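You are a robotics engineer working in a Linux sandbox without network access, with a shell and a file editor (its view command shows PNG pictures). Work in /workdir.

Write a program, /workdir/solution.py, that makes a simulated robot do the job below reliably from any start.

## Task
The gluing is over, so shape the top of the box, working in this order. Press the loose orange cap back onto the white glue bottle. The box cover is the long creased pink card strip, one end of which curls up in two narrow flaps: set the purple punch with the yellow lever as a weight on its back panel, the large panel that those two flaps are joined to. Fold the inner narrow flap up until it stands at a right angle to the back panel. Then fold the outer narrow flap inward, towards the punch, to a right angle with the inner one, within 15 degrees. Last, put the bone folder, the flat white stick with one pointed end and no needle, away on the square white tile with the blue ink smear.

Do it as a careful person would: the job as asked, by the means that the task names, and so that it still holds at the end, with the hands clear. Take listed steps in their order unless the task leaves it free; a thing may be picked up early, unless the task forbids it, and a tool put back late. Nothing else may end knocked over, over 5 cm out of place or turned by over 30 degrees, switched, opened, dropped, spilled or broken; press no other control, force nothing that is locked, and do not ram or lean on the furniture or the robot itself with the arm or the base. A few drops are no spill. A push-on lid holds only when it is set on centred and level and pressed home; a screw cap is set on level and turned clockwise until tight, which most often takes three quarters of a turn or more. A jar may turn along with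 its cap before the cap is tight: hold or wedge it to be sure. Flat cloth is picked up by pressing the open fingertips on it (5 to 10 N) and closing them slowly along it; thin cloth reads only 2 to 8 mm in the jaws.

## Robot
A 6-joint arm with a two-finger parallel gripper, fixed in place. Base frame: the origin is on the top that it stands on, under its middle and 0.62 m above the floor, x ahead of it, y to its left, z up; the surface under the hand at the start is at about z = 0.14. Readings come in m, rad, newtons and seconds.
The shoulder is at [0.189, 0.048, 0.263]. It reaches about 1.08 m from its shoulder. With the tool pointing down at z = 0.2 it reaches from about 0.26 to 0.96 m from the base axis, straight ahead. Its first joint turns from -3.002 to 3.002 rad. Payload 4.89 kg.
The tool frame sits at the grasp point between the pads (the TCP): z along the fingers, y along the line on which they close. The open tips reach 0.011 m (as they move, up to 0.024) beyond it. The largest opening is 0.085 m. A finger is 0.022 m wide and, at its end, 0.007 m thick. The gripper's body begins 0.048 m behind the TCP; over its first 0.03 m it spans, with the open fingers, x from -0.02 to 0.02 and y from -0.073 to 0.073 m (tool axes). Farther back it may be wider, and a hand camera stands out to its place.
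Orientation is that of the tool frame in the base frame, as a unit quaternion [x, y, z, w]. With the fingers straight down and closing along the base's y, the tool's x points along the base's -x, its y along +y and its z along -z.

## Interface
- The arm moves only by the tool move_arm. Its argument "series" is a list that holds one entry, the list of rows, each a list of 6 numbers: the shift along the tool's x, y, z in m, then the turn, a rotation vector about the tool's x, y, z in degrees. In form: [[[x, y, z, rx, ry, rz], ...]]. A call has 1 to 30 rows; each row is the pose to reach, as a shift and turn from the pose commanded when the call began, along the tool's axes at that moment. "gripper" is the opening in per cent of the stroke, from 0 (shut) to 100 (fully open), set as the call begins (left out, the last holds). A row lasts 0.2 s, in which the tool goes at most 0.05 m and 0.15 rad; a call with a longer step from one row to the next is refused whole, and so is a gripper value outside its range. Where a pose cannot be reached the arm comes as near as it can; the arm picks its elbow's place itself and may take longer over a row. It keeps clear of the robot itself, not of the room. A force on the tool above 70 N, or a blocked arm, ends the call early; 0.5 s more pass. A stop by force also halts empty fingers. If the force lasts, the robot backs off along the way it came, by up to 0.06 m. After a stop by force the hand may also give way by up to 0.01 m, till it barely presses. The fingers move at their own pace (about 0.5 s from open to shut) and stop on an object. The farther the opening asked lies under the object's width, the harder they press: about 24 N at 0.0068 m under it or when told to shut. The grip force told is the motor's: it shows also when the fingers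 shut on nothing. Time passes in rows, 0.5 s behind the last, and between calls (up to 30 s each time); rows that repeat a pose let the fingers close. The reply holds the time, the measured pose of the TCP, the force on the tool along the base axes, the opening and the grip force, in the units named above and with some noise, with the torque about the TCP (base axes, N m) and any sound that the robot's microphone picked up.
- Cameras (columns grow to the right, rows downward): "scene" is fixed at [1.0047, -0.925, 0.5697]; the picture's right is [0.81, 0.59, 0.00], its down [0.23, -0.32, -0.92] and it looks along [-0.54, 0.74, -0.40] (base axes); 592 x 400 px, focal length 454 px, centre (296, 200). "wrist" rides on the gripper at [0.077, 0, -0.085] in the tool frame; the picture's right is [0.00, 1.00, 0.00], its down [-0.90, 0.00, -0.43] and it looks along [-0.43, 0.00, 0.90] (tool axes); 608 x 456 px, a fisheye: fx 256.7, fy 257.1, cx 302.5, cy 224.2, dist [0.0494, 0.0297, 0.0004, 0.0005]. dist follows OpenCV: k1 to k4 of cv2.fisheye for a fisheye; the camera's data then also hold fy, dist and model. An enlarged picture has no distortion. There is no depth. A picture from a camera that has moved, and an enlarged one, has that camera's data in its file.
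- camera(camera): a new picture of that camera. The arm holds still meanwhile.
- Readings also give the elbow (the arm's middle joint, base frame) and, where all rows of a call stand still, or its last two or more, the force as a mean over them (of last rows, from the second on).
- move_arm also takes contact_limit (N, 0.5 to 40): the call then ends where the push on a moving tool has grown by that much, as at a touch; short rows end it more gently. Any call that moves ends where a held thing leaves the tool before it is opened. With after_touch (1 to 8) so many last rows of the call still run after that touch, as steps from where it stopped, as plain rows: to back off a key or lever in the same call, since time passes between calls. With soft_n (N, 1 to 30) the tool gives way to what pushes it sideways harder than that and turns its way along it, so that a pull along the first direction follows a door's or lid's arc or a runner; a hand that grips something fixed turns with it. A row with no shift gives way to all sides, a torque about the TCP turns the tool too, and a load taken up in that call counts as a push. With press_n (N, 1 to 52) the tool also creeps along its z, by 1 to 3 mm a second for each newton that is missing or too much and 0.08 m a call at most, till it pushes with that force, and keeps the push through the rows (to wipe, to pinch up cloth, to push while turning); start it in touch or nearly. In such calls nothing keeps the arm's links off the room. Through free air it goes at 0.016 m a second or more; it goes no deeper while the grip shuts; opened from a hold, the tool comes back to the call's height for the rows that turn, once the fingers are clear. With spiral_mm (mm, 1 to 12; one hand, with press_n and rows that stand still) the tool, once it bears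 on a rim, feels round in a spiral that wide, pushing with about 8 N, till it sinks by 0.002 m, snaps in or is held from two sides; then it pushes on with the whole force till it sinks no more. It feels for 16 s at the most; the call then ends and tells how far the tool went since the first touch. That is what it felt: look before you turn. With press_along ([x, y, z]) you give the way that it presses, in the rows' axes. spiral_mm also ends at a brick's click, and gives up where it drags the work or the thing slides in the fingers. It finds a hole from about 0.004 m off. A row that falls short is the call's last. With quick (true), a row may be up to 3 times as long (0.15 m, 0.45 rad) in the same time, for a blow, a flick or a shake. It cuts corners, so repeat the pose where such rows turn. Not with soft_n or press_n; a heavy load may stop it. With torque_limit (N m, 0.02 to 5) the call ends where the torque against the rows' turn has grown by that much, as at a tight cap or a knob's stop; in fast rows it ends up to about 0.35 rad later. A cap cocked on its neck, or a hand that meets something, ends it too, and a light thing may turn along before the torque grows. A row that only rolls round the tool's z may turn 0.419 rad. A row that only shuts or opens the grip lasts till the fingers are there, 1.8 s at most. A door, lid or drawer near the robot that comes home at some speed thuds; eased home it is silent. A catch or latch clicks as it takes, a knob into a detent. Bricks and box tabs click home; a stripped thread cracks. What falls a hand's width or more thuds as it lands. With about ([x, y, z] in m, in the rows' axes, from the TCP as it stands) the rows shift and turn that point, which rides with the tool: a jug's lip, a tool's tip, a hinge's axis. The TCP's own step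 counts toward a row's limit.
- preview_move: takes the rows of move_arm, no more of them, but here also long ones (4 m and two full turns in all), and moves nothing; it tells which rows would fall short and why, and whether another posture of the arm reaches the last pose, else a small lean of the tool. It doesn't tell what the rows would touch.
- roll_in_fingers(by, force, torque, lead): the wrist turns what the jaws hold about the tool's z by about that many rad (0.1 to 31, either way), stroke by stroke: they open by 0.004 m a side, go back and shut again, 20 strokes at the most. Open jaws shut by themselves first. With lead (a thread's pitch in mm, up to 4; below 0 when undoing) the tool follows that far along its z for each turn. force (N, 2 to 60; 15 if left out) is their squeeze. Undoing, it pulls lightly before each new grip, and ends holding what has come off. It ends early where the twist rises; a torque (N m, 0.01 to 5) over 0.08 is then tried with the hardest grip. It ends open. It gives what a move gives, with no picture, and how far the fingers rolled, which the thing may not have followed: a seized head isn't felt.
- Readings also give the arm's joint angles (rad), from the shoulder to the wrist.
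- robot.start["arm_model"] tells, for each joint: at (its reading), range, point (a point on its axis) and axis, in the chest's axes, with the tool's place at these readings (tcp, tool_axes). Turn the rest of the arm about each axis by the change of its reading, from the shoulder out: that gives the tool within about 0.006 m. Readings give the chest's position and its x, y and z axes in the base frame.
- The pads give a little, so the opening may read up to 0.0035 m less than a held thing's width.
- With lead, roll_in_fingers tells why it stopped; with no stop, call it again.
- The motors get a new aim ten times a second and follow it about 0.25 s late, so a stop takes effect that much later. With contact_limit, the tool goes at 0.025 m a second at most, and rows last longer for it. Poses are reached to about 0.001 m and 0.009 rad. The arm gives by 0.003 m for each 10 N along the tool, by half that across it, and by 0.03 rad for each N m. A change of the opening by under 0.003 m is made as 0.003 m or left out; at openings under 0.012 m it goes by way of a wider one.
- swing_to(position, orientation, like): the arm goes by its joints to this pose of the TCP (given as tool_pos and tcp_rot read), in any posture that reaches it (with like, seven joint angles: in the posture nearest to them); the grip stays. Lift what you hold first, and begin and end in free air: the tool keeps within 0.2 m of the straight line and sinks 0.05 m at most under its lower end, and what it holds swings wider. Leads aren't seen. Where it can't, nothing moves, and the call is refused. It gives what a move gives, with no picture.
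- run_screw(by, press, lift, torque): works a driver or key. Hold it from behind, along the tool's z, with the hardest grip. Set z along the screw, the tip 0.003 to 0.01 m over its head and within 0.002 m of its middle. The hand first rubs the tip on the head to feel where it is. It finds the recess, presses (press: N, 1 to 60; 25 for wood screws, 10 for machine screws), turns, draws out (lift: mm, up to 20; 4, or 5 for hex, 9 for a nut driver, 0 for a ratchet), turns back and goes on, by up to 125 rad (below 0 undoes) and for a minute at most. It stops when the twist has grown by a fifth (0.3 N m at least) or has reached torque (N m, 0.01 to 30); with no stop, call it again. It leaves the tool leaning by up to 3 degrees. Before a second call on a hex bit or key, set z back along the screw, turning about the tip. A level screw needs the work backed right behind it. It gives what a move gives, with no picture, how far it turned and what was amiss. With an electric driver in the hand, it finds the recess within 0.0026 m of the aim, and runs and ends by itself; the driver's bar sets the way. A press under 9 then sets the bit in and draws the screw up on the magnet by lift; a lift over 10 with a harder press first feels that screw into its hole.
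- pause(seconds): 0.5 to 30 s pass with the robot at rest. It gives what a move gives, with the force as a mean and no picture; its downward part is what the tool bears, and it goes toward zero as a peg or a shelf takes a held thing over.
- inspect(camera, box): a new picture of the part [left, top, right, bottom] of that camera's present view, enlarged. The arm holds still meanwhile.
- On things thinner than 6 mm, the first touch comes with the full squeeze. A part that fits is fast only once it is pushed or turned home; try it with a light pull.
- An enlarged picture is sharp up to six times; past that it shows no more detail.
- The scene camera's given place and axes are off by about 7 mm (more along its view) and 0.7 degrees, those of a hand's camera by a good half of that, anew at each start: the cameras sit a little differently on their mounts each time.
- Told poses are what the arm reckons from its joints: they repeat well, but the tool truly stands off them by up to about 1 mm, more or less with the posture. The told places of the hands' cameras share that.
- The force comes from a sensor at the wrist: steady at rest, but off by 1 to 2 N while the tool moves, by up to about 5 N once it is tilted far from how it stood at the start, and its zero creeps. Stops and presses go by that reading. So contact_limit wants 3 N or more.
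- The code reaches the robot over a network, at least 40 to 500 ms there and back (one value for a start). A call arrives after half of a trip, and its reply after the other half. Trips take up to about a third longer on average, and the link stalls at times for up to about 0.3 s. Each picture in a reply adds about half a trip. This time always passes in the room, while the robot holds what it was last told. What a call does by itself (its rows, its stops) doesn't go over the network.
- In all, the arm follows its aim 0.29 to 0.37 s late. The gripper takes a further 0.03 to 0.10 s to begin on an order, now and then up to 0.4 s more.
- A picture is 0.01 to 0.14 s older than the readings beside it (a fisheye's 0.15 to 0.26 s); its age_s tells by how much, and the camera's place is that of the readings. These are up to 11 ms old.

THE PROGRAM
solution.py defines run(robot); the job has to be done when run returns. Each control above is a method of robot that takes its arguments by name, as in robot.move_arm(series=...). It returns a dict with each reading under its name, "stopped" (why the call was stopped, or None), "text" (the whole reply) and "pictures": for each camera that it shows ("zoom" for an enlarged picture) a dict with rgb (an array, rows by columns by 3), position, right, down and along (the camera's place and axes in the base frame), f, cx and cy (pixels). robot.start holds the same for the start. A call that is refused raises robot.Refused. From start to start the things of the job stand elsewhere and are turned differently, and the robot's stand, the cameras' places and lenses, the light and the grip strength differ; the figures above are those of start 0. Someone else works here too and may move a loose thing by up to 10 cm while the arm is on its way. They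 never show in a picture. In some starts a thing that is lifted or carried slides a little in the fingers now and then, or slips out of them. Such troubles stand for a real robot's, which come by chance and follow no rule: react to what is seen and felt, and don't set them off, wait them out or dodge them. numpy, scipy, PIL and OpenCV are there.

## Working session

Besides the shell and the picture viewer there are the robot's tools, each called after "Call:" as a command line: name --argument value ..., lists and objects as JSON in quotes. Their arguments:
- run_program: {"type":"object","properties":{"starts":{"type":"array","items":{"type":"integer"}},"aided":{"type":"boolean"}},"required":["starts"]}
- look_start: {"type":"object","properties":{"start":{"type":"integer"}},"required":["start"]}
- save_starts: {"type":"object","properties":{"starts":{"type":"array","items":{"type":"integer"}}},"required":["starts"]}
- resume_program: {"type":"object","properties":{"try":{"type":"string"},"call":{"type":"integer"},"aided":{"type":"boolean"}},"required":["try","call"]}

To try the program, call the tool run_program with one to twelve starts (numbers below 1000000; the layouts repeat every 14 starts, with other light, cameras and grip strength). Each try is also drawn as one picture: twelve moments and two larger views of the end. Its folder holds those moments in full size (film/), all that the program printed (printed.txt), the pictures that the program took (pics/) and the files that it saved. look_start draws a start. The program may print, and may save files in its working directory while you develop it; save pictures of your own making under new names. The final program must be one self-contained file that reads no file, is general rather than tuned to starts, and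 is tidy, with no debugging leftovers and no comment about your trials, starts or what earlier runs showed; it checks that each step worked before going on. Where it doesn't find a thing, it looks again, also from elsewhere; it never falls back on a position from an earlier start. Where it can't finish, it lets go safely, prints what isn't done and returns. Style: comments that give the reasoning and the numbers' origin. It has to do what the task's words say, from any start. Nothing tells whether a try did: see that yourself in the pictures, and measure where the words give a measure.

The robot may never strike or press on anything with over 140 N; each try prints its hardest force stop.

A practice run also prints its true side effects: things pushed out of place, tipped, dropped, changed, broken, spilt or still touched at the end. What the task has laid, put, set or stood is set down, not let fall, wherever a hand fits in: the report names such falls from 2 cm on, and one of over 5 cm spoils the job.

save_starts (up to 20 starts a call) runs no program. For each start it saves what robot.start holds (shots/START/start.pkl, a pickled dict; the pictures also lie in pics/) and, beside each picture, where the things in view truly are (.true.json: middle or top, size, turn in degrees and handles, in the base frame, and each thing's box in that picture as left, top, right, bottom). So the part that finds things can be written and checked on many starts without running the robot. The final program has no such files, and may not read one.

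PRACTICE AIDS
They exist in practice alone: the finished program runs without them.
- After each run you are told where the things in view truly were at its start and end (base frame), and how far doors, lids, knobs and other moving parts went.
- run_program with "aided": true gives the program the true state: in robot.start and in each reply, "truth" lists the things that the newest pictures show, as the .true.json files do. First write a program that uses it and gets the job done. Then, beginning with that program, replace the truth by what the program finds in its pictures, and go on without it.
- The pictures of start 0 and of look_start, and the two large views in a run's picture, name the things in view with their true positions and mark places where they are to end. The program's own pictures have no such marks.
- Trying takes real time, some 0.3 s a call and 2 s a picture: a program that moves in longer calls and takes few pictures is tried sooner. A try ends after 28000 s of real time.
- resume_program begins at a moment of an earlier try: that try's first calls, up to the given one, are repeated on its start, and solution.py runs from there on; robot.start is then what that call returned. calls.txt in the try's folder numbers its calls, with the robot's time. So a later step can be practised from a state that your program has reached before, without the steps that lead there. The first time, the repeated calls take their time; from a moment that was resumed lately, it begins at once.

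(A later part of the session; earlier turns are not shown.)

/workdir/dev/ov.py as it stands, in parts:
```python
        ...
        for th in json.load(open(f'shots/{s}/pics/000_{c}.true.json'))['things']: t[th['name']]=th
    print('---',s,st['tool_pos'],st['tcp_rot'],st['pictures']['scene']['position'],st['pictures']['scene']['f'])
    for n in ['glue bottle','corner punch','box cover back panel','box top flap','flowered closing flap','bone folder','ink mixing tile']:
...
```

View /workdir/dev/a.png

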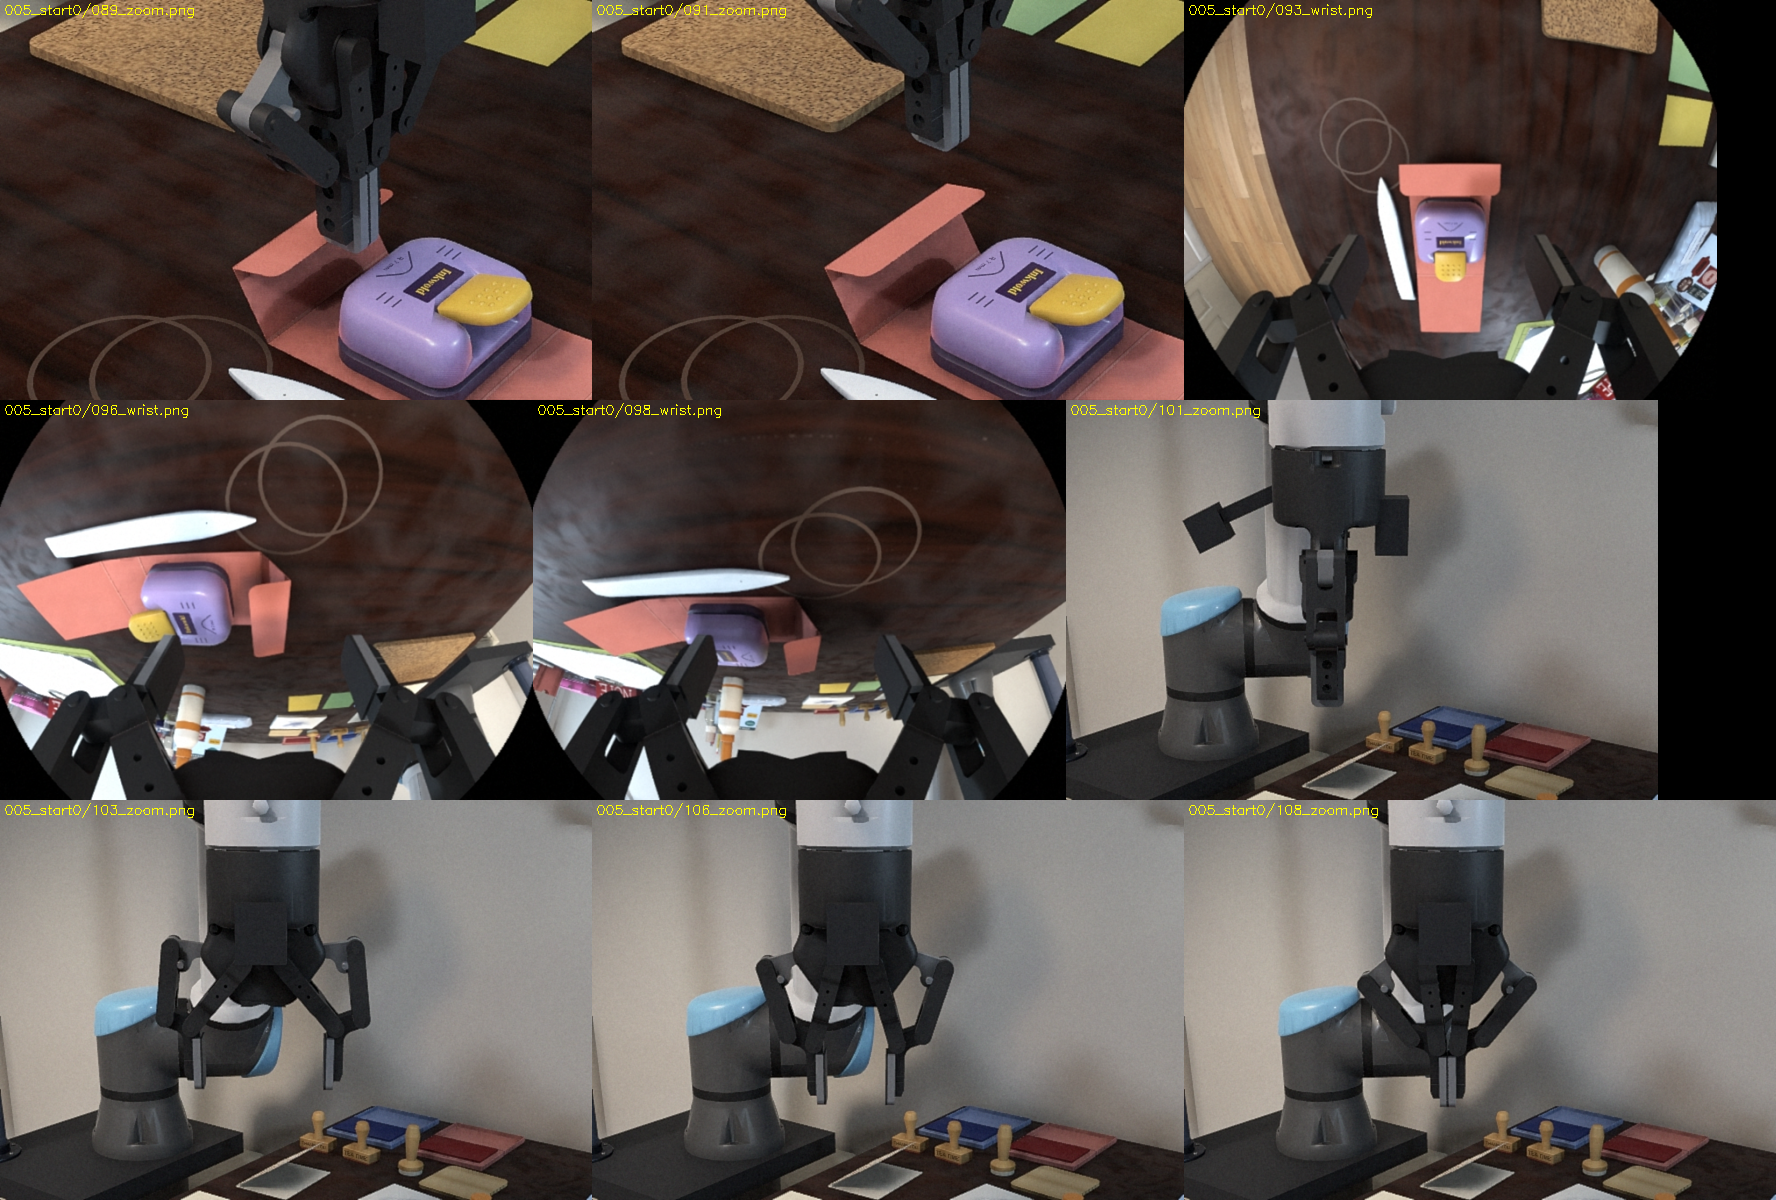

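```bash
cd /workdir; cat > dev/hand.py <<'E'
import json, numpy as np, cv2
from scipy.spatial.transform import Rotation as Rot
out=[]
for n,q,ax in((101,[-0.307, 0.952, -0.002, 0.0],0),(103,[0.453, 0.891, -0.002, 0.001],1),(106,[0.453, 0.891, -0.002, 0.001],1),(108,[0.453, 0.891, -0.002, 0.001],1)):
    c=json.load(open(f'runs/005_start0/pics/{n}_zoom.json')); im=cv2.imread(f'runs/005_start0/pics/{n}_zoom.png')
    R=Rot.from_quat(q); s=0.0004
    u,v=np.meshgrid(np.arange(-0.09,0.11,s),np.arange(-0.16,0.04,s))
    P=np.zeros(u.shape+(3,)); P[...,ax]=u; P[...,2]=v
    W=R.apply(P.reshape(-1,3))+[0.6196,-0.4202,0.3995]-np.array(c['position'])
    z=W@c['along']; x=c['f']*(W@c['right'])/z+c['cx']; y=c['f']*(W@c['down'])/z+c['cy']
    o=cv2.remap(im,x.reshape(u.shape).astype('f'),y.reshape(u.shape).astype('f'),1); o=np.clip(o*1.8,0,255).astype('uint8')
    for k in np.arange(-0.08,0.11,0.02):
        i=int((k+0.09)/s); cv2.line(o,(i,0),(i,500),(0,160,0),1); cv2.putText(o,f'{k*1000:.0f}',(i,495),0,0.35,(0,0,255))
    for k in np.arange(-0.16,0.04,0.02):
        i=int((k+0.16)/s); cv2.line(o,(0,i),(500,i),(0,160,0),1); cv2.putText(o,f'{k*1000:.0f}',(0,i),0,0.35,(0,0,255))
    out.append(o)
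cv2.imwrite('dev/a.png',np.vstack([np.hstack(out[:2]),np.hstack(out[2:])]))
E
python3 dev/hand.py
```

```text
(no output)
```

View /workdir/dev/a.png

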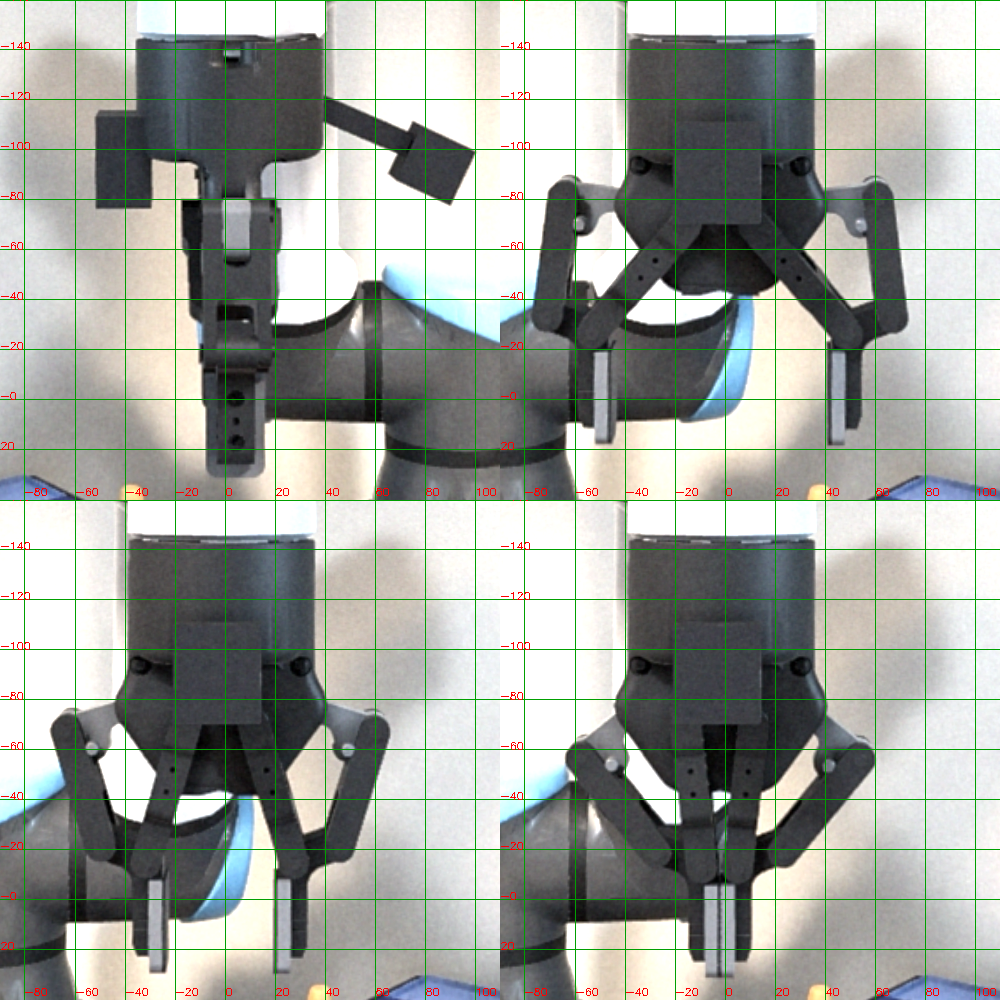

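```bash
cd /workdir; cat > dev/base.py <<'E'
import numpy as np, cv2, time, pickle
from scipy.spatial.transform import Rotation as Rot
def attitude(yaw,pitch=0.0,roll=0.0):
    return Rot.from_euler('z',yaw,degrees=True)*Rot.from_quat([0,1,0,0])*Rot.from_euler('YX',[pitch,roll],degrees=True)
class Arm:
    def __init__(s, robot):
        s.r=robot; s.last=robot.start; s.p=s.pos; s.R=Rot.from_quat(s.last['tcp_rot'])
        e=(s.R*Rot.from_quat([0,1,0,0]).inv()).as_euler('ZYX',degrees=True); s.ang=np.array([e[0],-0.0,0.0])
    @property
    def pos(s): return np.array(s.last['tool_pos'],float)
    def path(s, poses, step=0.04, turn=7.0, hold=1, **kw):
        rows=[]; p,A=s.p,s.ang
        for q,B in poses:
            q=np.array(q,float); B=A if B is None else np.array(list(B)+[0]*(3-len(B)),float)
            n=max(1,int(np.ceil(max(np.linalg.norm(q-p)/step,np.abs(B-A).sum()/turn))))
            for i in range(1,n+1): rows.append((p+(q-p)*i/n,A+(B-A)*i/n))
            p,A=q,B
        rows+= [rows[-1]]*hold
        while rows:
            part,rows=rows[:30],rows[30:]
            ser=[[*s.R.inv().apply(q-s.p),*(s.R.inv()*attitude(*B)).as_rotvec(degrees=True)] for q,B in part]
            s.last=s.r.move_arm(series=[[[float(v) for v in r] for r in ser]],**kw)
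            s.p,s.ang=part[-1]; s.R=attitude(*s.ang)
            if s.last['stopped']: break
        s.p=s.pos
        return s.last
    def go(s,p,A=None,**kw): return s.path([(p,A)],**kw)
    def grip(s,w,n=2): return s.path([(s.p,None)],hold=n-1,gripper=float(np.clip(w/0.085*100,0,100)))
def thing(rep,name):
    for t in rep.get('truth',[]):
        if t['name']==name: return t
def brief(tag,r): print(tag,r['time_s'],r['tool_pos'],r['ft_force'],r['gripper_width'],r['gripper_force'],r['stopped'],[l for l in r['text'].split('\n') if l.startswith(('heard','mean'))])
def fl(tag,r):
    a=thing(r,'box top flap'); b=thing(r,'flowered closing flap'); p=thing(r,'box cover back panel'); u=thing(r,'corner punch')
    print(tag,r.get('time_s'),r.get('tool_pos'),r.get('ft_force'),'a',a and a['now'],'b',b and b['now'],a and a['pivot'],p and p['yaw'],u and u['centre'])
def fish(c,P):
    d=np.array(P)-c['position']; x,y,z=d@c['right'],d@c['down'],d@c['along']
    r=np.hypot(x,y); th=np.arctan2(r,z); k=c['dist']; td=th*(1+k[0]*th**2+k[1]*th**4+k[2]*th**6+k[3]*th**8)
    return np.array([c['cx']+c['f']*td*x/r,c['cy']+c['fy']*td*y/r])
E
cat dev/base.py > solution.py; cat >> solution.py <<'E'
def run(robot):
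    a=Arm(robot); log=[]; T={}
    def note(tag,r):
        for t in r['truth']:
            o=T.get(t['name'])
            if o and 'centre' in t and t['name'] not in('gift card blank','rubber stamp','word sticker','ink pad') and np.linalg.norm(np.subtract(o['centre'],t['centre']))>0.003: print('MOVED',tag,a.last['time_s'],a.pos,t['name'],o['centre'],t['centre'],o.get('yaw'),t.get('yaw'))
            T[t['name']]=t
        p=list(r['pictures'].values())[-1]
        log.append(dict(tag=tag,pic=p,truth=dict(T),tool={k:a.last[k] for k in('tool_pos','tcp_rot','gripper_width')})); return p
    note('start',robot.start)
    for p,A in [((0.60,-0.20,0.40),(0,0)),((0.74,-0.42,0.36),(0,0)),((0.62,-0.38,0.36),(90,-15)),((0.60,-0.30,0.36),(0,-25)),((0.62,-0.32,0.37),(-90,-10)),((0.60,-0.36,0.38),(-170,10))]:
        a.go(p,A,hold=2); note('survey',robot.camera(camera='wrist'))
    def close(name,key,dz,A,rad,zoom=True):
        if name not in T: print('missing',name); return
        c=np.array(T[name][key]); 
        a.go([c[0],c[1],max(c[2]+dz,0.31)],A,hold=2); p=note('near '+name,robot.camera(camera='wrist'))
        if zoom:
            c=np.array(T[name][key]); u=fish(p,c); h=rad/np.linalg.norm(c-p['position'])*p['f']
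            note('zoom '+name,robot.inspect(camera='wrist',box=[int(v) for v in (max(0,u[0]-h),max(0,u[1]-h),min(608,u[0]+h),min(456,u[1]+h))]))
    close('glue bottle cap','centre',0.1,(-90,0),0.04)
    close('glue bottle','centre',0.11,(0,0),0.06)
    close('corner punch','centre',0.1,(0,0),0.06)
    pickle.dump(log,open('log.pkl','wb'))
E
```

```text
(no output)
```

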